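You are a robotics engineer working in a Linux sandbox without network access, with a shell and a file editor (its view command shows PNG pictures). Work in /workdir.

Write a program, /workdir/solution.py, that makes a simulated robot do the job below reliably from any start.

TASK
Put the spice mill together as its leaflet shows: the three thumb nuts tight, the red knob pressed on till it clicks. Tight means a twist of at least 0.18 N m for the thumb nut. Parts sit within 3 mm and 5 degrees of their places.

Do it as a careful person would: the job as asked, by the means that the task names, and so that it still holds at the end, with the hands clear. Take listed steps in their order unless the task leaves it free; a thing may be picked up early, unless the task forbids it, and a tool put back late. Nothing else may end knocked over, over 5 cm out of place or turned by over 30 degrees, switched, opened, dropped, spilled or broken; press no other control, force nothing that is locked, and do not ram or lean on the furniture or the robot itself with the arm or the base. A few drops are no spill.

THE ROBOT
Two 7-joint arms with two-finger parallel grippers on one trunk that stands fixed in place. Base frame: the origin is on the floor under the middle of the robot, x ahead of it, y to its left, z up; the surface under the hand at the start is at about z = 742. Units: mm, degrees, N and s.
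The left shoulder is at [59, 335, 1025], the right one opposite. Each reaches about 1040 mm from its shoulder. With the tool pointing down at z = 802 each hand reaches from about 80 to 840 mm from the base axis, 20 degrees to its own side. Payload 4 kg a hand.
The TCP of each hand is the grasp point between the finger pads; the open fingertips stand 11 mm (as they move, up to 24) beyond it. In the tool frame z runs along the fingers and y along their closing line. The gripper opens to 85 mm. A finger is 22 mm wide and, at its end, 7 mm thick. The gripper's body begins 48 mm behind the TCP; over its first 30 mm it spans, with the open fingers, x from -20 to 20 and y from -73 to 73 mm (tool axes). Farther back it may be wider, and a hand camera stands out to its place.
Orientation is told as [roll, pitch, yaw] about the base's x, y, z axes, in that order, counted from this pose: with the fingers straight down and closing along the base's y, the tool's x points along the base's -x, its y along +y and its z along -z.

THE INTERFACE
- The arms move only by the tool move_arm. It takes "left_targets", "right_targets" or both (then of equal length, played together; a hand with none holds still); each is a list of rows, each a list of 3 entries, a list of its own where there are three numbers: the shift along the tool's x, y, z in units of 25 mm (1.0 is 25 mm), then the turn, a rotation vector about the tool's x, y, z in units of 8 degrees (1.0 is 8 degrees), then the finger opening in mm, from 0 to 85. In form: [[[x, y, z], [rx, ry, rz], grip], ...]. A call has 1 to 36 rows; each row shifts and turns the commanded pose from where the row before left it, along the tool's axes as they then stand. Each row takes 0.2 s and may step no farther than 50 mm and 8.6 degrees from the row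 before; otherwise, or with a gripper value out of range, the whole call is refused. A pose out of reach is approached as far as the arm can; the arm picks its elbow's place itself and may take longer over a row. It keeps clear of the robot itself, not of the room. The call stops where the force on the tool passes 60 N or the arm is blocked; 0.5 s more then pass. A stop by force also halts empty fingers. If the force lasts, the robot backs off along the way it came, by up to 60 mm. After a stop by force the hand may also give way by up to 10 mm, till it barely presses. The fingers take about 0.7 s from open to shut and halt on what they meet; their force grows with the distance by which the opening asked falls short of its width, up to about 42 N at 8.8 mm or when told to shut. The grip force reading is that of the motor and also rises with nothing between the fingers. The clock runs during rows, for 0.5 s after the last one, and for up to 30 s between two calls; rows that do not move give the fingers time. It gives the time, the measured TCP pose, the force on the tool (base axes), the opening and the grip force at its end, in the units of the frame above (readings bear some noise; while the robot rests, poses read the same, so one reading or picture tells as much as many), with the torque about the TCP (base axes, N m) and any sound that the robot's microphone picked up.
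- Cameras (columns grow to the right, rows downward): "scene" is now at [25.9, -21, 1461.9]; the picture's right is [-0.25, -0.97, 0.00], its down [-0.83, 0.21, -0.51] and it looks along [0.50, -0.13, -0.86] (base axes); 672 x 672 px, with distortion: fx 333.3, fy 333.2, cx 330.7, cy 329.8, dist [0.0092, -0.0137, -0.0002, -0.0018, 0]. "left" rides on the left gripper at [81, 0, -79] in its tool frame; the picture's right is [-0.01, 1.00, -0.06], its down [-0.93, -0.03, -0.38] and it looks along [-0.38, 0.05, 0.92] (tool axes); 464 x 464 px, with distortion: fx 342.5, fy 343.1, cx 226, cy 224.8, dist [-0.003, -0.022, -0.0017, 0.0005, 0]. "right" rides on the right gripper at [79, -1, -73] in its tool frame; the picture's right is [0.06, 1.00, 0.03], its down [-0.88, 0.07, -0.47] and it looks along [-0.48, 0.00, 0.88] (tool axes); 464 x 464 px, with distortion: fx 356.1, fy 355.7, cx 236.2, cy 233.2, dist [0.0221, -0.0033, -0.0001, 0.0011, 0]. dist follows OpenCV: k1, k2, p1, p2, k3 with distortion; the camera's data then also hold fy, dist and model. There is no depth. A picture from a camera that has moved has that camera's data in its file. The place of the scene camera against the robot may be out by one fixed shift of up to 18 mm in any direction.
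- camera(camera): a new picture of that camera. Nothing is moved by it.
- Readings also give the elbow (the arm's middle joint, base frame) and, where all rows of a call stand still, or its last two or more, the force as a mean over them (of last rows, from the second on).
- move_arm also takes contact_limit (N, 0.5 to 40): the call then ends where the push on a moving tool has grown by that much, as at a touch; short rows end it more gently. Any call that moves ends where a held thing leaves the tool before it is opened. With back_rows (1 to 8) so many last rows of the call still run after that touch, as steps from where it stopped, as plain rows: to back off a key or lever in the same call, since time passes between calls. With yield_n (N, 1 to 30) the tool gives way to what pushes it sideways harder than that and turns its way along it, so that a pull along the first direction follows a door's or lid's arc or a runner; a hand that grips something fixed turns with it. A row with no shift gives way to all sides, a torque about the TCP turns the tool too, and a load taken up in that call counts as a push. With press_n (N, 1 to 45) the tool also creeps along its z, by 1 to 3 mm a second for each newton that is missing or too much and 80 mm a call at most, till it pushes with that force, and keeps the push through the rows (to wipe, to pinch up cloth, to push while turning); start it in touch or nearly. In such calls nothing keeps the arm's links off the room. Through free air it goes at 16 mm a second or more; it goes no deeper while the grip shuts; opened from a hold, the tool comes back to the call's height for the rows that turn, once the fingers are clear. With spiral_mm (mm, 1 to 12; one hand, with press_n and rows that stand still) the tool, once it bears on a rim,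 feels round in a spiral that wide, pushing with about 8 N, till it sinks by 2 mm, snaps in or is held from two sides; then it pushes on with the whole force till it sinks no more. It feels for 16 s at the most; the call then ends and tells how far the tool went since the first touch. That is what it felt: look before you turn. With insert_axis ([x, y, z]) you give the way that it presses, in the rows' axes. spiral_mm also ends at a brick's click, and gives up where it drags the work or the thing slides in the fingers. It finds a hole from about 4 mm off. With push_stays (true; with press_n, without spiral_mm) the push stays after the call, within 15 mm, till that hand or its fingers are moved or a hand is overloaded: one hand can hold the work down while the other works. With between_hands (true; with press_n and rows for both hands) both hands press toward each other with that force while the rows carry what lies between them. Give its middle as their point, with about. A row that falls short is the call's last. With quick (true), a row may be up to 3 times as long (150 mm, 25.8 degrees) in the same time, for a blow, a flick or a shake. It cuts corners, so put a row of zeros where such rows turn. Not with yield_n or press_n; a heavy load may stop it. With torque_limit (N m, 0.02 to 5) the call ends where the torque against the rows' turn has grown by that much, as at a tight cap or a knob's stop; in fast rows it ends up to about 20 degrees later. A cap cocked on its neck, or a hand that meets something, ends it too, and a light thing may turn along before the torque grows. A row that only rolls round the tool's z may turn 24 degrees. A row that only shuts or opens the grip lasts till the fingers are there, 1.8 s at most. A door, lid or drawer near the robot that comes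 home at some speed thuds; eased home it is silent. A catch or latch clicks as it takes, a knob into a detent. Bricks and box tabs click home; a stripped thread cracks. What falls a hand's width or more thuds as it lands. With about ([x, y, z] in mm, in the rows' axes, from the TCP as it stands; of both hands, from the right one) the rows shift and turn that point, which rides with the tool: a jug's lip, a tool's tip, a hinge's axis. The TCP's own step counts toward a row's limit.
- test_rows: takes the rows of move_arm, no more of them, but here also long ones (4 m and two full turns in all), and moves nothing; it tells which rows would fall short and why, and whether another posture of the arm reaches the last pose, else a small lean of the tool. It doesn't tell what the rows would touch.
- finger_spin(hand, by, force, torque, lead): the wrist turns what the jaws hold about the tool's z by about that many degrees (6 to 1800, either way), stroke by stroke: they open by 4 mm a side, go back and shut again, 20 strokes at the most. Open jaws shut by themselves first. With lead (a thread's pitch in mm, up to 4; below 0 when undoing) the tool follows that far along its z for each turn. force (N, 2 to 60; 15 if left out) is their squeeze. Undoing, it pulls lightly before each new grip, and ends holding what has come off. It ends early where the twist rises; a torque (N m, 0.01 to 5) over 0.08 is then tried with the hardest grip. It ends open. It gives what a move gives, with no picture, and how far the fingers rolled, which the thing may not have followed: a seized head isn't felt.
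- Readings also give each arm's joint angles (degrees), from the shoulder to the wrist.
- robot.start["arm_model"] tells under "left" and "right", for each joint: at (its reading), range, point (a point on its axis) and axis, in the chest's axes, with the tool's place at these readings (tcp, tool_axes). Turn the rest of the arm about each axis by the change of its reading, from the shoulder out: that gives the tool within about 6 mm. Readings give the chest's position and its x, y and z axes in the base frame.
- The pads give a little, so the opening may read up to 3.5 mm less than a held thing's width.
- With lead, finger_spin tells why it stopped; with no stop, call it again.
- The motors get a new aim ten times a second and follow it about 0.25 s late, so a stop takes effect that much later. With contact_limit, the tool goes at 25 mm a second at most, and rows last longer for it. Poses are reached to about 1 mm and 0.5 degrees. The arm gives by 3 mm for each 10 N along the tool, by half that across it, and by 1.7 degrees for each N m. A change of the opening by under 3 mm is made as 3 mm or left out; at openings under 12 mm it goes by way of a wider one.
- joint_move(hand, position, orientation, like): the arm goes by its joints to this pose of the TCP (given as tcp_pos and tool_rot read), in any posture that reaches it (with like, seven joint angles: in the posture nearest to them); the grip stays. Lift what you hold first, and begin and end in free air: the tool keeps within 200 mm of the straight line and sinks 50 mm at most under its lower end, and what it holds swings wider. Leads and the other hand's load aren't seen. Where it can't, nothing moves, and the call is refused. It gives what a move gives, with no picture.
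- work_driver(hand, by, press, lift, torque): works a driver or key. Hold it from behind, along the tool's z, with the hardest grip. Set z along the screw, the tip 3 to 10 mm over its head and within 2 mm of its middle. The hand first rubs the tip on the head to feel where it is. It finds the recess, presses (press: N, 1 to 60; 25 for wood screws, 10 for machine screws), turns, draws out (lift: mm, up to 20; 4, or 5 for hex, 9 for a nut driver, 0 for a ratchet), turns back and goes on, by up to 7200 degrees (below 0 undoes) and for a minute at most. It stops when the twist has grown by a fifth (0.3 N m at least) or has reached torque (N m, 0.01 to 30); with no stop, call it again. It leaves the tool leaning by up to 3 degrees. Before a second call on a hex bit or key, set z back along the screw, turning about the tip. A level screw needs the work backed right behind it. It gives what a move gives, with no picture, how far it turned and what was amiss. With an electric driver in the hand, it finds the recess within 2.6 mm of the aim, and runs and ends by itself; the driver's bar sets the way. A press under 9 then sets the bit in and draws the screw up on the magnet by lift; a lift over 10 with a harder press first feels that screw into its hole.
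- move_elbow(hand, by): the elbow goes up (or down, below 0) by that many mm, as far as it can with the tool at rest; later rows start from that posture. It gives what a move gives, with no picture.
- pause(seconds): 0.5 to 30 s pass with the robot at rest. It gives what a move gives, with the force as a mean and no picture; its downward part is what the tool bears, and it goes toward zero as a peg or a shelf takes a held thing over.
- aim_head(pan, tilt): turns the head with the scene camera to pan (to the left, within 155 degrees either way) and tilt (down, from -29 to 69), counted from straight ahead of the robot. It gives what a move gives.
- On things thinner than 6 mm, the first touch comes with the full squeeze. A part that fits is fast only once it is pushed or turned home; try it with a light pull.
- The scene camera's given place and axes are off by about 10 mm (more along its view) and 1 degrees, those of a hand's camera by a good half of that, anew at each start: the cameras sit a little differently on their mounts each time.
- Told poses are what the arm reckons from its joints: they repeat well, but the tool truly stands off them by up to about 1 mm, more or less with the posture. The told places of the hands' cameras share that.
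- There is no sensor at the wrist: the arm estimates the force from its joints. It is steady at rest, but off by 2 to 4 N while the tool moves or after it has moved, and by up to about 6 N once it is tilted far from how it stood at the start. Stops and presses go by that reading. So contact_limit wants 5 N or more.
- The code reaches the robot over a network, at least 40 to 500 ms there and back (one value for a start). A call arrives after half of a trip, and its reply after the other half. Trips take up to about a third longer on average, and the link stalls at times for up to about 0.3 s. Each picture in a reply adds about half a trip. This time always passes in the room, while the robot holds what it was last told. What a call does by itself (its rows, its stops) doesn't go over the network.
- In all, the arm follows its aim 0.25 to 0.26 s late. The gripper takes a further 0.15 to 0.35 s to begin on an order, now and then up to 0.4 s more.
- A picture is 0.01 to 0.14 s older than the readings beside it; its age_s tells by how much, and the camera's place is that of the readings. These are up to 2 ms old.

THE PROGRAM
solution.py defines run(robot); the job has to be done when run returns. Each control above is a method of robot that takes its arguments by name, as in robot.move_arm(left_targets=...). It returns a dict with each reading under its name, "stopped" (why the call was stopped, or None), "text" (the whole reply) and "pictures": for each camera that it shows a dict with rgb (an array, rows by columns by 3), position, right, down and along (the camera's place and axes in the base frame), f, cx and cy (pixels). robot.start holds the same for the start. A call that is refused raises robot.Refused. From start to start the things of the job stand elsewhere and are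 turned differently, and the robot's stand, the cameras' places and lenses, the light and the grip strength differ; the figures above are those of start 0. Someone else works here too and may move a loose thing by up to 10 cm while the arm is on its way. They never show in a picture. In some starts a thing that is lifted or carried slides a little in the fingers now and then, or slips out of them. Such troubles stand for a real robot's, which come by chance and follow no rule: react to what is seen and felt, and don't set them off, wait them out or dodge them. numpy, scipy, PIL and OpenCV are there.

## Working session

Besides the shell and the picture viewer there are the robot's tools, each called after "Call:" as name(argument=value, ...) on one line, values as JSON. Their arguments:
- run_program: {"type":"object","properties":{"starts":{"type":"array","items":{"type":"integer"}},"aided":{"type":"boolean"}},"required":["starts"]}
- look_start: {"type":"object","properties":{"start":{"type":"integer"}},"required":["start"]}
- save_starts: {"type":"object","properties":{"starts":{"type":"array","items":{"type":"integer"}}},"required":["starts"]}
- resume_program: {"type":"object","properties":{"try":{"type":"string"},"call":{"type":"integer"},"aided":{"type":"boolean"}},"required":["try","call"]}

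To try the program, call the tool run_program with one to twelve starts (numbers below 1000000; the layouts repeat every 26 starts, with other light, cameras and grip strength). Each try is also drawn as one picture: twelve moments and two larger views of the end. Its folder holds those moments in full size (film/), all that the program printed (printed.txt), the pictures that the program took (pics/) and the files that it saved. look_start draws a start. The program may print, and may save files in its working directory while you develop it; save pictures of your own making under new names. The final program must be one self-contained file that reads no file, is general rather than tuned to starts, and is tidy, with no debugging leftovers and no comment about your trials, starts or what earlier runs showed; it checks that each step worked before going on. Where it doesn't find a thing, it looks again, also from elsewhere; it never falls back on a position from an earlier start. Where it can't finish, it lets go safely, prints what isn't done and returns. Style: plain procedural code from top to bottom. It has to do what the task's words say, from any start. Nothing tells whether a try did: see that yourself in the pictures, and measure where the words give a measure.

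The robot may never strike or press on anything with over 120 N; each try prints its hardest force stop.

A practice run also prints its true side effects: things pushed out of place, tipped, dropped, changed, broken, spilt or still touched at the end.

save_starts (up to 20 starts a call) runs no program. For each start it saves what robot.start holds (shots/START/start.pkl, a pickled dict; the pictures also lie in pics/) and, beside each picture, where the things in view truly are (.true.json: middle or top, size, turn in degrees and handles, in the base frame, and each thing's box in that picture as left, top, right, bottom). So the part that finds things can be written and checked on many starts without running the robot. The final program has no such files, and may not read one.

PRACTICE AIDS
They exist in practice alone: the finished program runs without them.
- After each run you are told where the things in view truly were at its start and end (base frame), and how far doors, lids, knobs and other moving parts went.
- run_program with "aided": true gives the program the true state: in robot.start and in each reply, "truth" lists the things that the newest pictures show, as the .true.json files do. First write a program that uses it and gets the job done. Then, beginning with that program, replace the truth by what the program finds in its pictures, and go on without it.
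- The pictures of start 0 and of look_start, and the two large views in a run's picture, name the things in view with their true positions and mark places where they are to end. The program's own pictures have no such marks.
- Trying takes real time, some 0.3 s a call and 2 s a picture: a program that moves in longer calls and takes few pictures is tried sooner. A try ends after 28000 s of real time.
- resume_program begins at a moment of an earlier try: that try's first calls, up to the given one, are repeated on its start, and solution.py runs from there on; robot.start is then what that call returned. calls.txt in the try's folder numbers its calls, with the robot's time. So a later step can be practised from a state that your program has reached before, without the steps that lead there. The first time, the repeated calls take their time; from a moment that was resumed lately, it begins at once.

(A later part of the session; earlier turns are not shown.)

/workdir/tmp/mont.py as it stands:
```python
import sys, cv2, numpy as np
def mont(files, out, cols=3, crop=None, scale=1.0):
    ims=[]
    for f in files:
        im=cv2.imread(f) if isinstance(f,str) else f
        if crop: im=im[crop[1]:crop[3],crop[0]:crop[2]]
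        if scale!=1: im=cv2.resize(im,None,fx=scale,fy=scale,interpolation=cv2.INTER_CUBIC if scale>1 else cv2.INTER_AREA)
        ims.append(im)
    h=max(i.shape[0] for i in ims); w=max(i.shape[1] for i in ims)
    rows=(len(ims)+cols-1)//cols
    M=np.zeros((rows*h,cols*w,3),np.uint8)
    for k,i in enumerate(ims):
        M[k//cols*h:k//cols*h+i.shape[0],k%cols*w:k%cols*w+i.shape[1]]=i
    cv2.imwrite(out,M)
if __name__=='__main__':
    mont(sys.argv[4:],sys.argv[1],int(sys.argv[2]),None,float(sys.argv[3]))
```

View /workdir/tmp/m1.png

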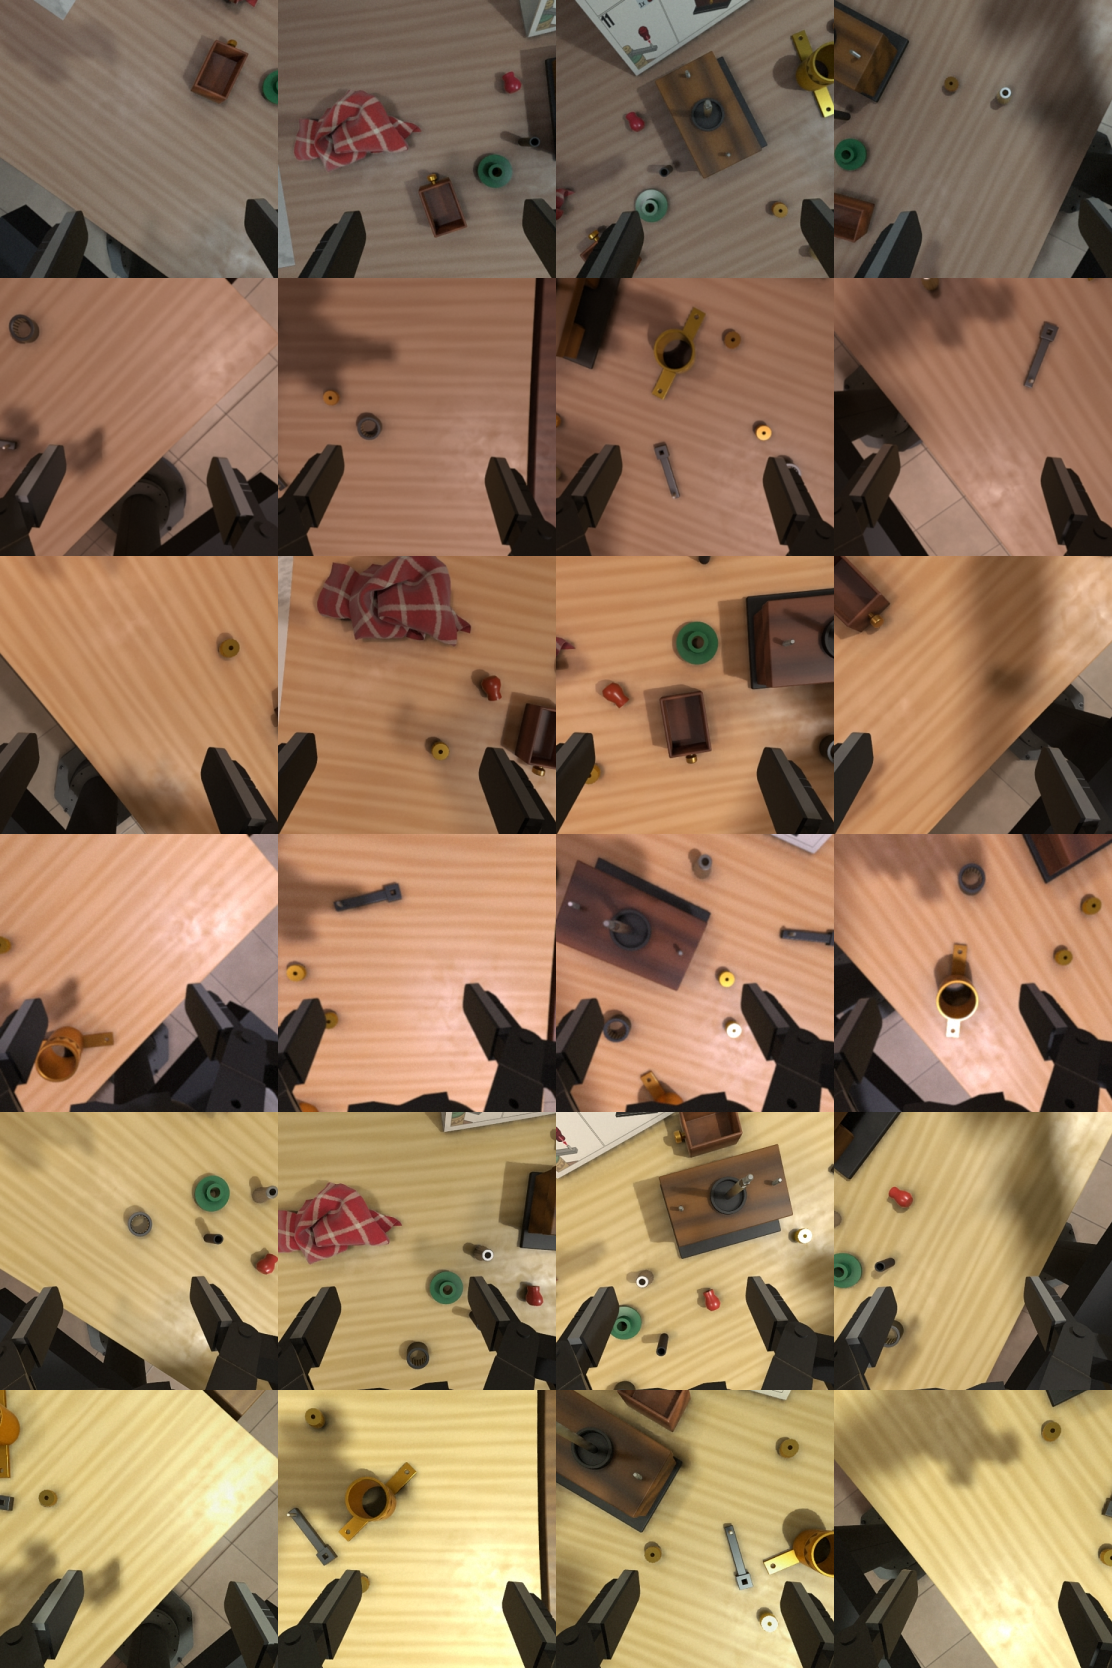

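```bash
cd /workdir && ls -la . src tmp runs | head -120 && cat src/a_head.py src/c_motion.py
```

```text
.:
total 44
drwxr-xr-x  8 agent agent 4096 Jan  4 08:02 .
drwxr-xr-x 22 root  root  4096 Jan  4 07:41 ..
drwxr-xr-x  2 agent agent 4096 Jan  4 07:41 pics
drwxr-xr-x 16 agent agent 4096 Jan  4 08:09 runs
drwxr-xr-x 25 agent agent 4096 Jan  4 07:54 shots
-rw-r--r--  1 agent agent 8742 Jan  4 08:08 solution.py
drwxr-xr-x  2 agent agent 4096 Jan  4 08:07 src
drwxr-xr-x  3 agent agent 4096 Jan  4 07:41 start0
drwxr-xr-x  2 agent agent 4096 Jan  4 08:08 tmp

runs:
total 64
drwxr-xr-x 16 agent agent 4096 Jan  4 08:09 .
drwxr-xr-x  8 agent agent 4096 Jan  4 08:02 ..
drwxr-xr-x  3 agent agent 4096 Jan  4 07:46 002_start0
drwxr-xr-x  4 agent agent 4096 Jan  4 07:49 003_start0
drwxr-xr-x  4 agent agent 4096 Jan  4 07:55 005_start0
drwxr-xr-x  4 agent agent 4096 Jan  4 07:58 006_start11
drwxr-xr-x  4 agent agent 4096 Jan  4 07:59 006_start2
drwxr-xr-x  4 agent agent 4096 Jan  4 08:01 007_start0
drwxr-xr-x  4 agent agent 4096 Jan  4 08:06 008_start0
drwxr-xr-x  4 agent agent 4096 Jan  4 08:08 009_start1
drwxr-xr-x  4 agent agent 4096 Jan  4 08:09 010_start2
drwxr-xr-x  4 agent agent 4096 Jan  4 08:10 010_start4
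drwxr-xr-x  4 agent agent 4096 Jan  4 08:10 010_start5
drwxr-xr-x  4 agent agent 4096 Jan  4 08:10 010_start7
drwxr-xr-x  4 agent agent 4096 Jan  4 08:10 010_start8
drwxr-xr-x  4 agent agent 4096 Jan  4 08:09 010_start9

src:
total 20
drwxr-xr-x 2 agent agent 4096 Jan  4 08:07 .
drwxr-xr-x 8 agent agent 4096 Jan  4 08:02 ..
-rw-r--r-- 1 agent agent 2291 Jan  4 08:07 a_head.py
-rw-r--r-- 1 agent agent 4398 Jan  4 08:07 c_motion.py

tmp:
total 11556
drwxr-xr-x 2 agent agent    4096 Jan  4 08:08 .
drwxr-xr-x 8 agent agent    4096 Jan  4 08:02 ..
-rw-r--r-- 1 agent agent    3307 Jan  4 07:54 base.py
-rw-r--r-- 1 agent agent    2053 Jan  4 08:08 collect.py
-rw-r--r-- 1 agent agent    1034 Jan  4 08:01 crops.py
-rw-r--r-- 1 agent agent 3170503 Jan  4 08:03 fit_body.png
-rw-r--r-- 1 agent agent  390580 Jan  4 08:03 fit_cone.png
-rw-r--r-- 1 agent agent  443023 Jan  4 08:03 fit_cover.png
-rw-r--r-- 1 agent agent  546126 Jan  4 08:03 fit_crank.png
-rw-r--r-- 1 agent agent  554903 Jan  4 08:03 fit_drawer.png
-rw-r--r-- 1 agent agent  561787 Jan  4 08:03 fit_hopper.png
-rw-r--r-- 1 agent agent  402724 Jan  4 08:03 fit_knob.png
-rw-r--r-- 1 agent agent  431550 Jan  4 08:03 fit_nut.png
-rw-r--r-- 1 agent agent  492328 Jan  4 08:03 fit_ring.png
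-rw-r--r-- 1 agent agent  409212 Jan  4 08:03 fit_sleeve.png
-rw-r--r-- 1 agent agent     952 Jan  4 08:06 handgrid.py
-rw-r--r-- 1 agent agent 2526257 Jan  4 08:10 m1.png
-rw-r--r-- 1 agent agent 1823444 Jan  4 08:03 m2.png
-rw-r--r-- 1 agent agent    8001 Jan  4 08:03 measure.py
-rw-r--r-- 1 agent agent     738 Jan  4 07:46 mont.py
-rw-r--r-- 1 agent agent     343 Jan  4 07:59 showpk.py
-rw-r--r-- 1 agent agent    5733 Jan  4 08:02 vis0.py
"""Assemble the spice mill in the leaflet's order.

Things are found by fitting edge models of them to the hand cameras' pictures. Lengths are in mm,
angles in degrees, and a pose is a 4 x 4 matrix in the base frame.
"""
import itertools
from types import SimpleNamespace

import cv2
import numpy as np
from scipy.spatial.transform import Rotation

HANDS = ('left', 'right')
SIDE = {'left': 1, 'right': -1}
UP = np.array([0.0, 0.0, 1.0])

now = SimpleNamespace()


class GiveUp(Exception):
    """The job cannot be carried on."""


class Setback(Exception):
    """A step went wrong and may be tried again."""


# ---------------------------------------------------------------- poses

def wrap(angle):
    return (angle + 180.0) % 360.0 - 180.0


def norm(v):
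    return np.linalg.norm(v, axis=-1)


def unit(v):
    return v / (norm(v)[..., None] + 1e-9)


def bearing(v):
    return np.degrees(np.arctan2(v[1], v[0]))


def angle_between(a, b):
    return np.degrees(np.arccos(np.clip(unit(a) @ unit(b), -1, 1)))


def turn(vector):
    return Rotation.from_rotvec(np.radians(vector)).as_matrix()


def turn_vector(R):
    return np.degrees(Rotation.from_matrix(R).as_rotvec())


def pose(p=(0, 0, 0), R=np.eye(3)):
    T = np.eye(4)
    T[:3, :3], T[:3, 3] = R, p
    return T


def inverse(T):
    return pose(-T[:3, 3] @ T[:3, :3], T[:3, :3].T)


def apply(T, points):
    return np.asarray(points, float) @ T[:3, :3].T + T[:3, 3]


def shifted(T, by):
    return pose(T[:3, 3] + by, T[:3, :3])


def turned_about(T, point, vector):
    R = turn(vector)
    return pose(point + R @ (T[:3, 3] - point), R @ T[:3, :3])


def between(A, B, share):
    swing = turn_vector(B[:3, :3] @ A[:3, :3].T)
    return pose(A[:3, 3] + share * (B[:3, 3] - A[:3, 3]), turn(share * swing) @ A[:3, :3])


def apart(A, B):
    return norm(A[:3, 3] - B[:3, 3]), norm(turn_vector(A[:3, :3].T @ B[:3, :3]))


def hand_axes(heading, lean=0.0, roll=0.0):
    """Fingers down, the camera on the side `heading`; `lean` swings the fingers toward that side."""
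    return Rotation.from_euler('xyz', [roll, lean, heading + 180], degrees=True).as_matrix() * [-1, 1, -1]


def swing_onto(a, b):
    """The shortest turn that takes direction a to direction b."""
    return unit(np.cross(a, b)) * angle_between(a, b)


# ---------------------------------------------------------------- the arms

UPPER_ARM, FOREARM, WRIST_TO_TCP = 420.7, 314.4, 309.5
FULL_STRETCH = 718.0


def shoulder(hand):
    return np.array([59.0, 335.0 * SIDE[hand], 1025.0])


def posture(hand, T):
    """Shoulder-to-wrist distance, wrist bend and wrist twist of the arm with its elbow up."""
    x, z = T[:3, 0], T[:3, 2]
    span = T[:3, 3] - WRIST_TO_TCP * z - shoulder(hand)
    stretch, way = norm(span), unit(span)
    along = min((UPPER_ARM ** 2 - FOREARM ** 2 + stretch ** 2) / (2 * stretch), UPPER_ARM)
    forearm = span - along * way - np.sqrt(UPPER_ARM ** 2 - along ** 2) * unit(UP - way[2] * way)
    return stretch, angle_between(forearm, z), np.degrees(np.arctan2(forearm @ T[:3, 1], forearm @ x))


def strain(hand, T):
    """Zero for an easy pose, more toward the joints' limits, infinite beyond them."""
    stretch, bend, twist = posture(hand, T)
    if not (280 < stretch < FULL_STRETCH and 16 < bend < 110 and abs(twist) < 163):
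        return np.inf
    return (max(0, stretch - 640) / 60 + max(0, 340 - stretch) / 60 + max(0, 35 - bend) / 15
            + max(0, bend - 95) / 15 + max(0, abs(twist) - 110) / 50)


def within_reach(hand, T):
    """The pose, leant about its TCP if the arm is too short for it."""
    for _ in range(50):
        if posture(hand, T)[0] < FULL_STRETCH - 2:
            break
        T = turned_about(T, T[:3, 3], unit(np.cross(T[:3, 2], T[:3, 3] - shoulder(hand))))
    return T


def reading(hand, name):
    return np.array(now.reply[f'{hand}_{name}'], float)


def tool(hand):
    roll, pitch, yaw = reading(hand, 'tool_rot')
    return pose(reading(hand, 'tcp_pos'), hand_axes(yaw - 180, pitch, roll))


def play(hand, path, rest=0, **options):
    """Send the tool through the poses of `path`. Returns why it was stopped, or None."""
    path = list(path)
    path += [path[-1] if path else now.aim[hand]] * rest
    for first in range(0, len(path), 36):
        rows, aim = [], now.aim[hand]
        for T in path[first:first + 36]:
            step, aim = inverse(aim) @ T, T
            rows.append([(step[:3, 3] / 25).tolist(), (turn_vector(step[:3, :3]) / 8).tolist(), now.grip[hand]])
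        now.reply = now.robot.move_arm(**{hand + '_targets': rows}, **options)
        gap, twist = apart(aim, tool(hand))
        followed = gap < 6 and twist < 2.5 and not now.reply['stopped'] and 'press_n' not in options
        now.aim[hand] = between(aim, tool(hand), 0.5 if followed else 1.0)
        if now.reply['stopped']:
            return now.reply['stopped']
    return None


def line_path(A, B, step):
    gap, twist = apart(A, B)
    count = int(max(1, np.ceil(gap / step), np.ceil(twist / 8)))
    return [between(A, B, (i + 1) / count) for i in range(count)]


def straight(hand, T, step=20.0, **options):
    return play(hand, line_path(now.aim[hand], T, step), **options)


def set_grip(hand, opening):
    now.grip[hand] = float(np.clip(opening, 0, 85))
    play(hand, [], rest=1)


def settle(hand, T, point=(0, 0, 0), tolerance=0.35):
    """Correct the pose till `point` (tool frame) lies sideways within the tolerance of where T puts it."""
    for attempt in range(8):
        miss = apply(T, point) - apply(tool(hand), point)
        if norm(miss[:2]) < tolerance * (1 + attempt / 8) and abs(miss[2]) < 0.9 and apart(T, tool(hand))[1] < 0.6:
            return
        straight(hand, T, 5)


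def swing_path(hand, A, B, step):
    """From A to B, twisting the wrist the way round that stays inside its range."""
    tilts = [swing_onto(-UP, T[:3, 2]) for T in (A, B)]
    start, end = [bearing(turn(-tilt) @ T[:3, 0]) for tilt, T in zip(tilts, (A, B))]

    def at(share, spin):
        R = turn(tilts[0] + share * (tilts[1] - tilts[0])) @ hand_axes(start + share * spin)
        return within_reach(hand, pose(A[:3, 3] + share * (B[:3, 3] - A[:3, 3]), R))

    spin = wrap(end - start)
    twists = [-SIDE[hand] * reading(hand, 'joint angles')[6]]
    twists += [posture(hand, at(share, spin))[2] for share in np.linspace(0, 1, 12)]
    spin -= 360 * np.round(np.unwrap(twists, period=360)[-1] / 360)
    count = int(max(1, np.ceil(apart(A, B)[0] / step), np.ceil(np.hypot(spin, norm(tilts[1] - tilts[0])) / 7.5)))
    marks = [A] + [at((i + 1) / count, spin) for i in range(count)]
    return [T for a, b in zip(marks, marks[1:]) for T in line_path(a, b, 45)]
```

```bash
cd /workdir && cat tmp/vis0.py tmp/measure.py tmp/collect.py
```

```text
import numpy as np, cv2, pickle
from scipy.spatial.transform import Rotation as Rot
np.set_printoptions(precision=2, suppress=True, linewidth=200)

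def box(x0, x1, y0, y1, z0, z1):
    return {'lo': np.array([x0, y0, z0], float), 'hi': np.array([x1, y1, z1], float)}

def turned(profile, rims, bore=0.0, at=(0, 0, 0), axes=np.eye(3)):
    return {'profile': np.array(profile, float), 'rims': rims, 'bore': bore, 'at': np.array(at, float), 'axes': np.array(axes, float)}

COUNT = []
FIXED = [None]
def cnt(n):
    if FIXED[0] is not None:
        return next(FIXED[0])
    COUNT.append(int(n))
    return int(n)

def line(a, b, gap):
    a, b = np.array(a, float), np.array(b, float)
    n = cnt(max(2, np.linalg.norm(b - a) / gap))
    return np.hstack([a + np.outer((np.arange(n) + 1) / (n + 1), b - a), np.tile((b - a) / np.linalg.norm(b - a), (n, 1))])

def circle(r, z, gap, at=(0, 0, 0), axes=np.eye(3)):
    n = cnt(max(14, 2 * np.pi * r / gap))
    t = np.arange(n) * 2 * np.pi / n
    return np.hstack([np.c_[r * np.cos(t), r * np.sin(t), np.full(n, z)] @ axes.T + at, np.c_[-np.sin(t), np.cos(t), np.zeros(n)] @ axes.T])

def rectangle(x0, x1, y0, y1, z, gap):
    c = [(x0, y0, z), (x1, y0, z), (x1, y1, z), (x0, y1, z)]
    return np.vstack([line(c[i - 1], c[i], gap) for i in range(4)])

def model(solids, marks=(), gap=2.0):
    edges, flanks = list(marks), []
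    for s in solids:
        if 'lo' in s:
            (x0, y0, z0), (x1, y1, z1) = s['lo'], s['hi']
            edges += [rectangle(x0, x1, y0, y1, z, gap) for z in (z0, z1)]
            edges += [line((x, y, z0), (x, y, z1), gap) for x in (x0, x1) for y in (y0, y1)]
        else:
            pr = s['profile']
            edges += [circle(*pr[i], 2.0, s['at'], s['axes']) for i in s['rims']]
            if s['bore']:
                edges += [circle(s['bore'], z, 2.0, s['at'], s['axes']) for z in (pr[0, 1], pr[-1, 1])]
            for a, b in zip(pr, pr[1:]):
                if b[1] == a[1]: continue
                for r, z, _, dr, dz, _ in line([*a, 0], [*b, 0], 2.0):
                    flanks.append([*(s['at'] + z * s['axes'][:, 2]), *s['axes'][:, 2], r, dr / dz])
    return {'solids': solids, 'edges': np.vstack(edges), 'flanks': np.array(flanks).reshape(-1, 8)}

def outline(m, eye):
    c, ax, r, k = m['flanks'][:, :3], m['flanks'][:, 3:6], m['flanks'][:, 6:7], m['flanks'][:, 7:8]
    h = ((eye - c) * ax).sum(1, keepdims=True)
    u = eye - c - h * ax
    d = np.linalg.norm(u, axis=1, keepdims=True) + 1e-9
    u /= d
    cos = (r + k * h) / d
    ok = np.abs(cos[:, 0]) < .9
    cos = np.clip(cos, -.9, .9)
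    out = [m['edges']]
    for sg in (1, -1):
        n = cos * u + sg * np.sqrt(1 - cos ** 2) * np.cross(ax, u)
        out.append(np.hstack([c + r * n, ax + k * n]))
    return np.vstack(out), np.r_[np.ones(len(m['edges']), bool), ok, ok]

def hidden(P, eye, solids, skin=.25):
    out = np.zeros(len(P), bool)
    for s in solids:
        if 'lo' in s:
            D = eye - P + 1e-9
            a, b = (s['lo'] + skin - P) / D, (s['hi'] - skin - P) / D
            out |= np.maximum(np.minimum(a, b).max(1), 0) < np.minimum(np.maximum(a, b).min(1), 1)
            continue
        Q, D, pr = (P - s['at']) @ s['axes'], (eye - P) @ s['axes'] + 1e-9, s['profile']
        a, b = (pr[0, 1] + skin - Q[:, 2]) / D[:, 2], (pr[-1, 1] - skin - Q[:, 2]) / D[:, 2]
        dd = (D[:, :2] ** 2).sum(1)
        mid = -(Q[:, :2] * D[:, :2]).sum(1) / dd
        half = np.sqrt(np.maximum(0, mid ** 2 - ((Q[:, :2] ** 2).sum(1) - (pr[:, 0].max() - skin) ** 2) / dd))
        t0, t1 = np.maximum(np.maximum(np.minimum(a, b), mid - half), 0), np.minimum(np.minimum(np.maximum(a, b), mid + half), 1)
        i = np.nonzero(t0 < t1)[0]
        X = Q[i, None] + D[i, None] * (t0[i, None] + (t1 - t0)[i, None] * np.linspace(.01, .99, 9))[..., None]
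        r = np.hypot(X[..., 0], X[..., 1])
        out[i] |= ((r < np.interp(X[..., 2], pr[:, 1], pr[:, 0]) - skin) & (r > (s['bore'] + skin if s['bore'] else -1))).any(1)
    return out

def make_view(pic, hand):
    rgb = cv2.GaussianBlur(pic['rgb'].astype(np.float32), (0, 0), .7)
    mix = np.array([[1/3, 1/3, 1/3], [.9, -.9, 0], [.45, .45, -.9]], np.float32)
    return {'hand': hand, 'rgb': pic['rgb'], 'img': rgb @ mix.T, 'p': np.array(pic['position'], float),
            'R': Rot.from_matrix(np.c_[pic['right'], pic['down'], pic['along']]).as_matrix(),
            'f': np.array([pic['f'], pic.get('fy', pic['f'])]), 'c': np.array([pic['cx'], pic['cy']]), 'dist': np.array(pic.get('dist', np.zeros(5)))}

def camera(v, mount):
    return v['p'] + v['R'] @ mount[:3], v['R'] @ Rot.from_rotvec(np.radians(mount[3:])).as_matrix()

def project(v, X):
    x, y = np.clip(X[:, :2] / np.maximum(X[:, 2:], 1), -1.3, 1.3).T
    k1, k2, p1, p2, k3 = v['dist']
    r2 = x * x + y * y
    g = 1 + r2 * (k1 + r2 * (k2 + r2 * k3))
    return np.c_[x * g + 2 * p1 * x * y + p2 * (r2 + 2 * x * x), y * g + p1 * (r2 + 2 * y * y) + 2 * p2 * x * y] * v['f'] + v['c']

def find_edges(v, uv, n, reach):
    k = np.arange(-reach - 1, reach + 1.01, .5)
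    t = np.c_[-n[:, 1], n[:, 0]]
    prof = 0
    for o in (-1.5, 0, 1.5):
        g = ((uv + o * t)[:, None] + k[:, None] * n[:, None]).astype(np.float32)
        prof = prof + cv2.remap(v['img'], g[..., 0], g[..., 1], cv2.INTER_CUBIC, borderMode=cv2.BORDER_REPLICATE) / 3
    g = np.linalg.norm(prof[:, 2:] - prof[:, :-2], axis=2)
    k = k[2:-2]
    peak = (g[:, 1:-1] >= g[:, :-2]) & (g[:, 1:-1] > g[:, 2:])
    sc = peak * g[:, 1:-1] * np.exp(-(k / reach) ** 2)
    j = sc.argmax(1)
    i = np.arange(len(j))
    a, b, c = g[i, j], g[i, j + 1], g[i, j + 2]
    return k[j] + .25 * (a - c) / np.minimum(a - 2 * b + c, -1e-6) * peak[i, j], b * peak[i, j]
import sys,glob; sys.path.insert(0,'/workdir/tmp')
from vis0 import *
import vis0
from mont import mont
FRONT=np.array([[1,0,0],[0,0,-1],[0,1,0.]])
def body(bx=90,by0=-75,by1=55,bz=7.5,sx=82.5,sy0=-47.5,sy1=47.5,slot=31,sz=44,tx=85,ty0=-50,ty1=50,tz=61,ro=25,ri=21.2,rz=67,r=5,z1=131.3,q=3.4,z2=140.6,r3=3,z3=153.5,px=67,pr=3,pz=78.5):
    return model([box(-bx,bx,by0,by1,0,bz),box(-sx,-slot,sy0,sy1,bz,sz),box(slot,sx,sy0,sy1,bz,sz),box(-tx,tx,ty0,ty1,sz,tz),box(-slot,slot,36,sy1,bz,sz),
      turned([(ro,tz),(ro,rz)],[0,1],ri),turned([(r,tz),(r,z1)],[1]),box(-q,q,-q,q,z1,z2),turned([(r3,z2),(r3,z3)],[1]),
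      turned([(pr,tz),(pr,pz)],[1],at=(px,0,0)),turned([(pr,tz),(pr,pz)],[1],at=(-px,0,0))],gap=4)
def drawer(x=29,y=41,z=34,ix=26,iy=38,kr=8,k0=7,k1=16,kz=17):
    return model([box(-x,x,-y,y,0,z),turned([(kr,k0),(kr,k1)],[1],at=(0,-y,kz),axes=FRONT)],[rectangle(-ix,ix,-iy,iy,z,3)],gap=3)
def ring(r=20,b=15.5,z=18): return model([turned([(r,0),(r,z)],[0,1],b)])
def cone(r=13,z0=4,r1=9.5,z1=18,z=30,b=5.5): return model([turned([(r,0),(r,z0),(r1,z1),(r1,z)],[0,3],b)])
def sleeve(r=8,b=5.6,z=39.7): return model([turned([(r,0),(r,z)],[0,1],b)])
def hopper(r=29.5,b=26,z=55,x=78,y=11,t=4.5,px=67,hr=3.6):
    return model([turned([(r,0),(r,z)],[0,1],b),box(28,x,-y,y,0,t),box(-x,-28,-y,y,0,t)],[circle(hr,t,2,(px,0,0)),circle(hr,t,2,(-px,0,0))],gap=3)
def cover(r=29.5,z0=4,z1=7,r1=14,z2=9,z=19,b=8.7): return model([turned([(25,0),(25,z0),(r,z0),(r,z1),(r1,z2),(r1,z)],[2,3,4,5],b)])
def crank(h=11,z=10,y=7,t=7,x=90,px=82,pr=3,pz=22,q=4): return model([box(-h,h,-h,h,0,z),box(h,x,-y,y,0,t),turned([(pr,t),(pr,pz)],[1],at=(px,0,0))],[rectangle(-q,q,-q,q,z,2)])
def nut(r=13,z0=3,z1=13,r1=12.3,z=14,b=3): return model([turned([(8,0),(8,z0),(r,z0),(r,z1),(r1,z)],[2,4],b)])
def knob(r0=9,r1=8,z1=8,r2=12,z2=17,r3=13,z3=24,r4=11,z4=30,r5=7,z=33.5,b=3): return model([turned([(r0,0),(r1,z1),(r2,z2),(r3,z3),(r4,z4),(r5,z)],[0,5])],[circle(b,0,2)])
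B={'body':body,'drawer':drawer,'ring':ring,'cone':cone,'sleeve':sleeve,'hopper':hopper,'cover':cover,'crank':crank,'nut':nut,'knob':knob}
CEN={'body':(0,-10,77),'drawer':(0,-8,17),'ring':(0,0,9),'cone':(0,0,15),'sleeve':(0,0,20),'hopper':(0,0,27.5),'cover':(0,0,9.5),'crank':(39.5,0,11),'nut':(0,0,7),'knob':(0,0,16.7)}
import inspect
DIM={k:{n:float(p.default) for n,p in inspect.signature(f).parameters.items()} for k,f in B.items()}
CN={}
for k in B:
    vis0.COUNT.clear(); B[k](); CN[k]=list(vis0.COUNT)
cache={}
def build(k,x):
    key=(k,)+tuple(x[('dim',k,n)] for n in DIM[k])
    if key not in cache:
        vis0.FIXED[0]=iter(CN[k]); cache[key]=B[k](*key[1:])
    return cache[key]
x={};prior={}
for k in B:
    for n,v in DIM[k].items(): x['dim',k,n]=v; prior['dim',k,n]=(v,1)
obs=[]
for run in sys.argv[1:]:
    things={}
    D=[(f,pickle.load(open(f,'rb'))) for f in sorted(glob.glob(run+'/*.pkl'))]
    for f,d in D:
        for t in d['truth']:
            k=t['name'].split()[-1]
            if k in B: things[k,tuple(t['centre'])]=t
    bt=[t for (k,_),t in things.items() if k=='body'][0]
    s=sum(bt['size'])/(180+130+154)
    x[run,'s']=s*100; prior[run,'s']=(s*100,.02); x[run,'z']=bt['foot_top_z'][0]; prior[run,'z']=(x[run,'z'],.3)
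    for h in('left','right'):
        for i in range(6): x[run,h,i]=0.; prior[run,h,i]=(0,5 if i<3 else .6)
    for key,t in things.items():
        k=key[0]
        R=Rot.from_euler('z',t['yaw'],degrees=True).as_matrix()
        if k=='knob':
            best=None
            ya={'2':-20,'1':-60}
            t['yaw']=KY[run] if 'KY' in globals() else 0
        c=np.array(t['centre'])
        for i,v in enumerate((c[0],c[1],t['yaw'])): x[run,key,i]=v; prior[run,key,i]=(v,3 if i<2 else 30)
        if k=='knob':
            x[run,key,3]=81.;prior[run,key,3]=(81,1); x[run,key,4]=11.7;prior[run,key,4]=(11.7,1)
    for f,d in D:
        v=make_view(d['pic'],d['hand']); v['name']=f
        for i in range(3): x[f,i]=0.; prior[f,i]=(0,.03)
        for key,t in things.items():
            X=(np.array(t['centre'])-v['p'])@v['R']; uv=project(v,X[None])[0]
            if X[2]<(400 if key[0]=='body' else 290) and 30<uv[0]<434 and 30<uv[1]<310: obs.append((run,v,key))
def pose_of(o,x):
    run,v,key=o; s=x[run,'s']/100; k=key[0]
    R=Rot.from_euler('z',x[run,key,2],degrees=True).as_matrix()
    c=np.array([x[run,key,0],x[run,key,1],x[run,'z']+s*CEN[k][2]])
    if k=='knob':
        R=R@Rot.from_euler('y',x[run,key,3],degrees=True).as_matrix(); c[2]=x[run,'z']+s*x[run,key,4]
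    return c-R@CEN[k]*s,R,s
def proj(o,x,vis=False):
    run,v,key=o
    p,R,s=pose_of(o,x); m=build(key[0],x)
    cp,cR=camera(v,np.array([x[run,v['hand'],i] for i in range(6)])); cp=cp+[x[v['name'],i] for i in range(3)]
    eye=(cp-p)@R/s
    E,ok=outline(m,eye)
    X=(E[:,:3]@R.T*s+p-cp)@cR
    uv=project(v,X)
    if not vis: return uv
    t=project(v,X+E[:,3:]@R.T@cR*.5)-uv; t/=np.linalg.norm(t,axis=1,keepdims=True)+1e-9
    ok&=~hidden(E[:,:3],eye,m['solids'])&(uv.min(1)>6)&(uv.max(1)<457)&((uv[:,1]<295)|((uv[:,0]>120)&(uv[:,0]<320)))
    return uv,np.c_[-t[:,1],t[:,0]],ok
# knob yaw by search
for run in sys.argv[1:]:
    O=[o for o in obs if o[0]==run and o[2][0]=='knob']
    if not O: continue
names=list(x); idx={n:i for i,n in enumerate(names)}
def step(reach,kinds,dims):
    H=np.zeros((len(x),len(x))); g=np.zeros(len(x)); tot=[]
    for o in obs:
        run,v,key=o
        if key[0] not in kinds: continue
        uv,n,ok=proj(o,x,True)
        if ok.sum()<8: continue
        d,st=find_edges(v,uv[ok],n[ok],reach)
        w=st**2/(st**2+9)/(1+(d/(reach*.3))**2)**2
        ps=[(run,'s'),(run,'z')]+[(run,v['hand'],i) for i in range(6)]+[(run,key,i) for i in range(5 if key[0]=='knob' else 3)]+[(v['name'],i) for i in range(3)]
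        if dims: ps+=[('dim',key[0],q) for q in DIM[key[0]]]
        J=[]
        for q in ps:
            x[q]+=.01; J.append(((proj(o,x)-uv)*n).sum(1)[ok]/.01); x[q]-=.01
        J=np.array(J).T; I=[idx[q] for q in ps]
        H[np.ix_(I,I)]+=J.T@(J*w[:,None]); g[I]+=J.T@(w*d); tot.append(np.abs(d)[st>3])
    for q,(m,sg) in prior.items(): H[idx[q],idx[q]]+=1/sg**2; g[idx[q]]+=(m-x[q])/sg**2
    dx=np.linalg.solve(H,g)
    for q in names: x[q]+=dx[idx[q]]
    cache.clear()
    print(reach,np.median(np.concatenate(tot)),flush=True)
K=[k for k in B if k!='knob']
for r in (20,16,12,10,8): step(r,K,False)
for run in sys.argv[1:]:
    O=[o for o in obs if o[0]==run and o[2][0]=='knob']
    if not O: continue
    q=(run,O[0][2],2); sc=[]
    for y in range(0,360,10):
        x[q]=y; t=0
        for o in O:
            uv,n,ok=proj(o,x,True)
            if ok.sum()>3: t+=np.minimum(find_edges(o[1],uv[ok],n[ok],4)[1],10).mean()
        sc.append(t)
    x[q]=10.*np.argmax(sc); prior[q]=(x[q],30)
for r in (8,8,6,6,5,5,4,4,3,3,3,2,2): step(r,list(B),True)
for k in B: print(k,', '.join('%s=%.2f'%(n,x['dim',k,n]) for n in DIM[k]))
for run in sys.argv[1:]:
    print(run,x[run,'s'],x[run,'z'],[np.array([x[run,h,i] for i in range(6)]) for h in('left','right')])
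    for key in {o[2] for o in obs if o[0]==run}: print('  ',key,np.array([x[run,key,i]-prior[run,key,i][0] for i in range(5 if key[0]=='knob' else 3)]))
for k in B:
    out=[]
    for o in obs:
        if o[2][0]!=k: continue
        uv,n,ok=proj(o,x,True)
        if ok.sum()<20: continue
        lo,hi=uv[ok].min(0),uv[ok].max(0); c=(lo+hi)/2; r=(hi-lo).max()*.55; N=380 if k=='body' else 150
        M=np.array([[N/r,0,N-c[0]*N/r],[0,N/r,N-c[1]*N/r]])
        im=cv2.warpAffine(o[1]['rgb'][:,:,::-1],M,(2*N,2*N),flags=cv2.INTER_CUBIC)
        for q in uv[ok]@M[:,:2].T+M[:,2]: cv2.circle(im,(int(round(q[0])),int(round(q[1]))),1,(255,255,0),-1)
        out.append((r,im))
    out.sort(key=lambda a:-a[0])
    if out: mont([a[1] for a in out[:6 if k=='body' else 5]],f'/workdir/tmp/fit_{k}.png',2 if k=='body' else 5)
mont([f'/workdir/tmp/fit_{k}.png' for k in list(B)[1:6]],'/workdir/tmp/m1.png',1)
mont([f'/workdir/tmp/fit_{k}.png' for k in list(B)[6:]],'/workdir/tmp/m2.png',1)

import pickle
def fly(hand, T):
    play(hand, swing_path(hand, now.aim[hand], T, 40), rest=1)
    if apart(T, tool(hand))[0] > 3: print(hand, np.round(T[:3,3]), np.round(apart(T, tool(hand)),1), np.round(posture(hand, T)), reading(hand, 'joint angles'))

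def run(robot):
    now.robot, now.reply = robot, robot.start
    now.aim = {h: tool(h) for h in HANDS}
    now.grip = {h: 85.0 for h in HANDS}
    truth = list(robot.start['truth'])
    b = [t for t in truth if t['name'].endswith('body')][0]
    mount = {}
    for h in HANDS:
        p = robot.start['pictures'][h]
        mount[h] = inverse(tool(h)) @ pose(p['position'], Rotation.from_matrix(np.c_[p['right'], p['down'], p['along']]).as_matrix())
    park = {h: pose([330, 480 * SIDE[h], 1040], hand_axes(0)) for h in HANDS}
    for h in HANDS:
        fly(h, park[h])
    data = []
    def snap(h, tag):
        r = robot.camera(camera=h)
        truth.extend(r['truth'])
        data.append({'tag': tag, 'hand': h, 'pic': r['pictures'][h], 'tool': tool(h), 'opening': float(reading(h, 'opening'))})
    for h, spots in (('left', [(430, 340, 45), (680, 340, 0), (680, 110, -20), (430, 110, -55)]), ('right', [(430, -400, -45), (680, -400, 0), (680, -140, 20), (430, -140, 55)])):
        for x, y, heading in spots:
            R = hand_axes(heading, 22)
            fly(h, pose(np.array([x, y, 1072]) - R @ mount[h][:3, 3], R))
            snap(h, 'survey')
        c = np.array(b['centre']); c[2] = 812
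        az = bearing(c - shoulder(h))
        for dh, lean in ((-110, 0), (-35, 28), (20, -12), (100, 10)):
            R = hand_axes(az + dh, lean)
            for k in range(4):
                T = pose(c - R @ (mount[h][:3, 3] + mount[h][:3, :3] @ [0, -25, 235]), R)
                T[2, 3] = max(T[2, 3], 950)
                R = within_reach(h, T)[:3, :3]
            fly(h, within_reach(h, T))
            snap(h, 'body')
        fly(h, park[h])
    pickle.dump({'views': data, 'truth': list({(t['name'], tuple(t['centre'])): t for t in truth}.values())}, open('data.pkl', 'wb'))
```

```bash
cd /workdir && ls runs/002_start0 runs/003_start0 runs/003_start0/pics runs/005_start0 runs/005_start0/pics runs/007_start0 runs/008_start0 | head -150; cat tmp/mont.py; cat shots/3/pics/*scene*.true.json | head -60
```

```text
runs/002_start0:
pics

runs/003_start0:
brass_hopper_8_0.pkl
brass_hopper_8_0.png
brass_hopper_8_1.pkl
brass_hopper_8_1.png
calls.txt
crank_10_0.pkl
crank_10_0.png
crank_10_1.pkl
crank_10_1.png
crank_knob_17_0.pkl
crank_knob_17_0.png
crank_knob_17_1.pkl
crank_knob_17_1.png
film
film.png
grinding_cone_15_0.pkl
grinding_cone_15_0.png
grinding_cone_15_1.pkl
grinding_cone_15_1.png
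grinding_ring_7_0.pkl
grinding_ring_7_0.png
grinding_ring_7_1.pkl
grinding_ring_7_1.png
hopper_cover_9_0.pkl
hopper_cover_9_0.png
hopper_cover_9_1.pkl
hopper_cover_9_1.png
leaf0.pkl
leaf0.png
leaf1.pkl
leaf1.png
leaf2.pkl
leaf2.png
leaf3.pkl
leaf3.png
leaf4.pkl
leaf4.png
leaf5.pkl
leaf5.png
leaf_all.pkl
leaf_all.png
mill_drawer_14_0.pkl
mill_drawer_14_0.png
mill_drawer_14_1.pkl
mill_drawer_14_1.png
pics
printed.txt
solution.py
spice_mill_body_6_0.pkl
spice_mill_body_6_0.png
spice_mill_body_6_1.pkl
spice_mill_body_6_1.png
spindle_sleeve_16_0.pkl
spindle_sleeve_16_0.png
spindle_sleeve_16_1.pkl
spindle_sleeve_16_1.png
thumb_nut_11_0.pkl
thumb_nut_11_0.png
thumb_nut_11_1.pkl
thumb_nut_11_1.png
thumb_nut_12_0.pkl
thumb_nut_12_0.png
thumb_nut_12_1.pkl
thumb_nut_12_1.png
thumb_nut_13_0.pkl
thumb_nut_13_0.png
thumb_nut_13_1.pkl
thumb_nut_13_1.png

runs/003_start0/pics:
000_left.json
000_left.png
000_right.json
000_right.png
000_scene.json
000_scene.png
003_right.json
003_right.png
006_right.json
006_right.png
008_right.json
008_right.png
010_right.json
010_right.png
013_right.json
013_right.png
015_right.json
015_right.png
017_right.json
017_right.png
022_right.json
022_right.png
027_right.json
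027_right.png
032_right.json
032_right.png
037_right.json
037_right.png
042_right.json
042_right.png
046_right.json
046_right.png
051_right.json
051_right.png
056_right.json
056_right.png
061_right.json
061_right.png
066_right.json
066_right.png
071_right.json
071_right.png
075_right.json
075_right.png
080_right.json
080_right.png
085_right.json
085_right.png
090_right.json
090_right.png
095_right.json
095_right.png
101_left.json
101_left.png
106_left.json
106_left.png
111_left.json
111_left.png
115_left.json
115_left.png
120_left.json
120_left.png
125_left.json
125_left.png
129_left.json
129_left.png
134_left.json
134_left.png

runs/005_start0:
calls.txt
film
film.png
pics
printed.txt
solution.py
import sys, cv2, numpy as np
def mont(files, out, cols=3, crop=None, scale=1.0):
    ims=[]
    for f in files:
        im=cv2.imread(f) if isinstance(f,str) else f
        if crop: im=im[crop[1]:crop[3],crop[0]:crop[2]]
        if scale!=1: im=cv2.resize(im,None,fx=scale,fy=scale,interpolation=cv2.INTER_CUBIC if scale>1 else cv2.INTER_AREA)
        ims.append(im)
    h=max(i.shape[0] for i in ims); w=max(i.shape[1] for i in ims)
    rows=(len(ims)+cols-1)//cols
    M=np.zeros((rows*h,cols*w,3),np.uint8)
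    for k,i in enumerate(ims):
        M[k//cols*h:k//cols*h+i.shape[0],k%cols*w:k%cols*w+i.shape[1]]=i
    cv2.imwrite(out,M)
if __name__=='__main__':
    mont(sys.argv[4:],sys.argv[1],int(sys.argv[2]),None,float(sys.argv[3]))
{"time_s": 0.0, "things": [{"name": "spice mill body", "centre": [518.0, 89.0, 816.0], "size": [186.0, 134.0, 159.0], "yaw": 4.0, "tilt": 0, "foot_top_z": [736.0, 895.0], "box": [306, 300, 367, 381]}, {"name": "mill drawer", "centre": [504.0, 333.0, 754.0], "size": [60.0, 101.0, 35.0], "yaw": 71.0, "tilt": 0, "foot_top_z": [736.0, 771.0], "box": [213, 316, 257, 358]}, {"name": "grinding ring", "centre": [546.0, -121.0, 745.0], "size": [41.0, 41.0, 19.0], "yaw": 72.0, "tilt": 0, "foot_top_z": [736.0, 755.0], "box": [417, 336, 436, 354]}, {"name": "grinding cone", "centre": [551.0, 201.0, 751.0], "size": [27.0, 27.0, 31.0], "yaw": -172.0, "tilt": 0, "foot_top_z": [736.0, 767.0], "box": [290, 319, 302, 334]}, {"name": "brass hopper", "centre": [733.0, -67.0, 764.0], "size": [161.0, 61.0, 57.0], "yaw": 54.0, "tilt": 0, "foot_top_z": [736.0, 793.0], "box": [381, 266, 433, 307]}, {"name": "spindle sleeve", "centre": [772.0, 78.0, 757.0], "size": [17.0, 17.0, 41.0], "yaw": -73.0, "tilt": 0, "foot_top_z": [736.0, 777.0], "box": [352, 261, 358, 275]}, {"name": "hopper cover", "centre": [754.0, 170.0, 746.0], "size": [61.0, 61.0, 20.0], "yaw": 97.0, "tilt": 0, "foot_top_z": [736.0, 756.0], "box": [311, 265, 333, 281]}, {"name": "crank", "centre": [605.0, -58.0, 747.0], "size": [104.0, 23.0, 23.0], "yaw": 121.0, "tilt": 0, "foot_top_z": [736.0, 759.0], "box": [381, 313, 422, 333]}, {"name": "thumb nut", "centre": [781.0, -246.0, 743.0], "size": [27.0, 27.0, 14.0], "yaw": 105.0, "tilt": 0, "foot_top_z": [736.0, 750.0], "box": [468, 276, 480, 286]}, {"name": "thumb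 nut", "centre": [631.0, -202.0, 743.0], "size": [27.0, 27.0, 14.0], "yaw": 64.0, "tilt": 0, "foot_top_z": [736.0, 750.0], "box": [453, 317, 466, 327]}, {"name": "thumb nut", "centre": [601.0, 354.0, 743.0], "size": [27.0, 27.0, 14.0], "yaw": -172.0, "tilt": 0, "foot_top_z": [736.0, 750.0], "box": [237, 301, 248, 310]}, {"name": "crank knob", "centre": [769.0, 276.0, 749.0], "size": [27.0, 27.0, 35.0], "yaw": 40.0, "tilt": 81, "foot_top_z": [732.0, 765.0], "box": [281, 258, 292, 270]}]}
```

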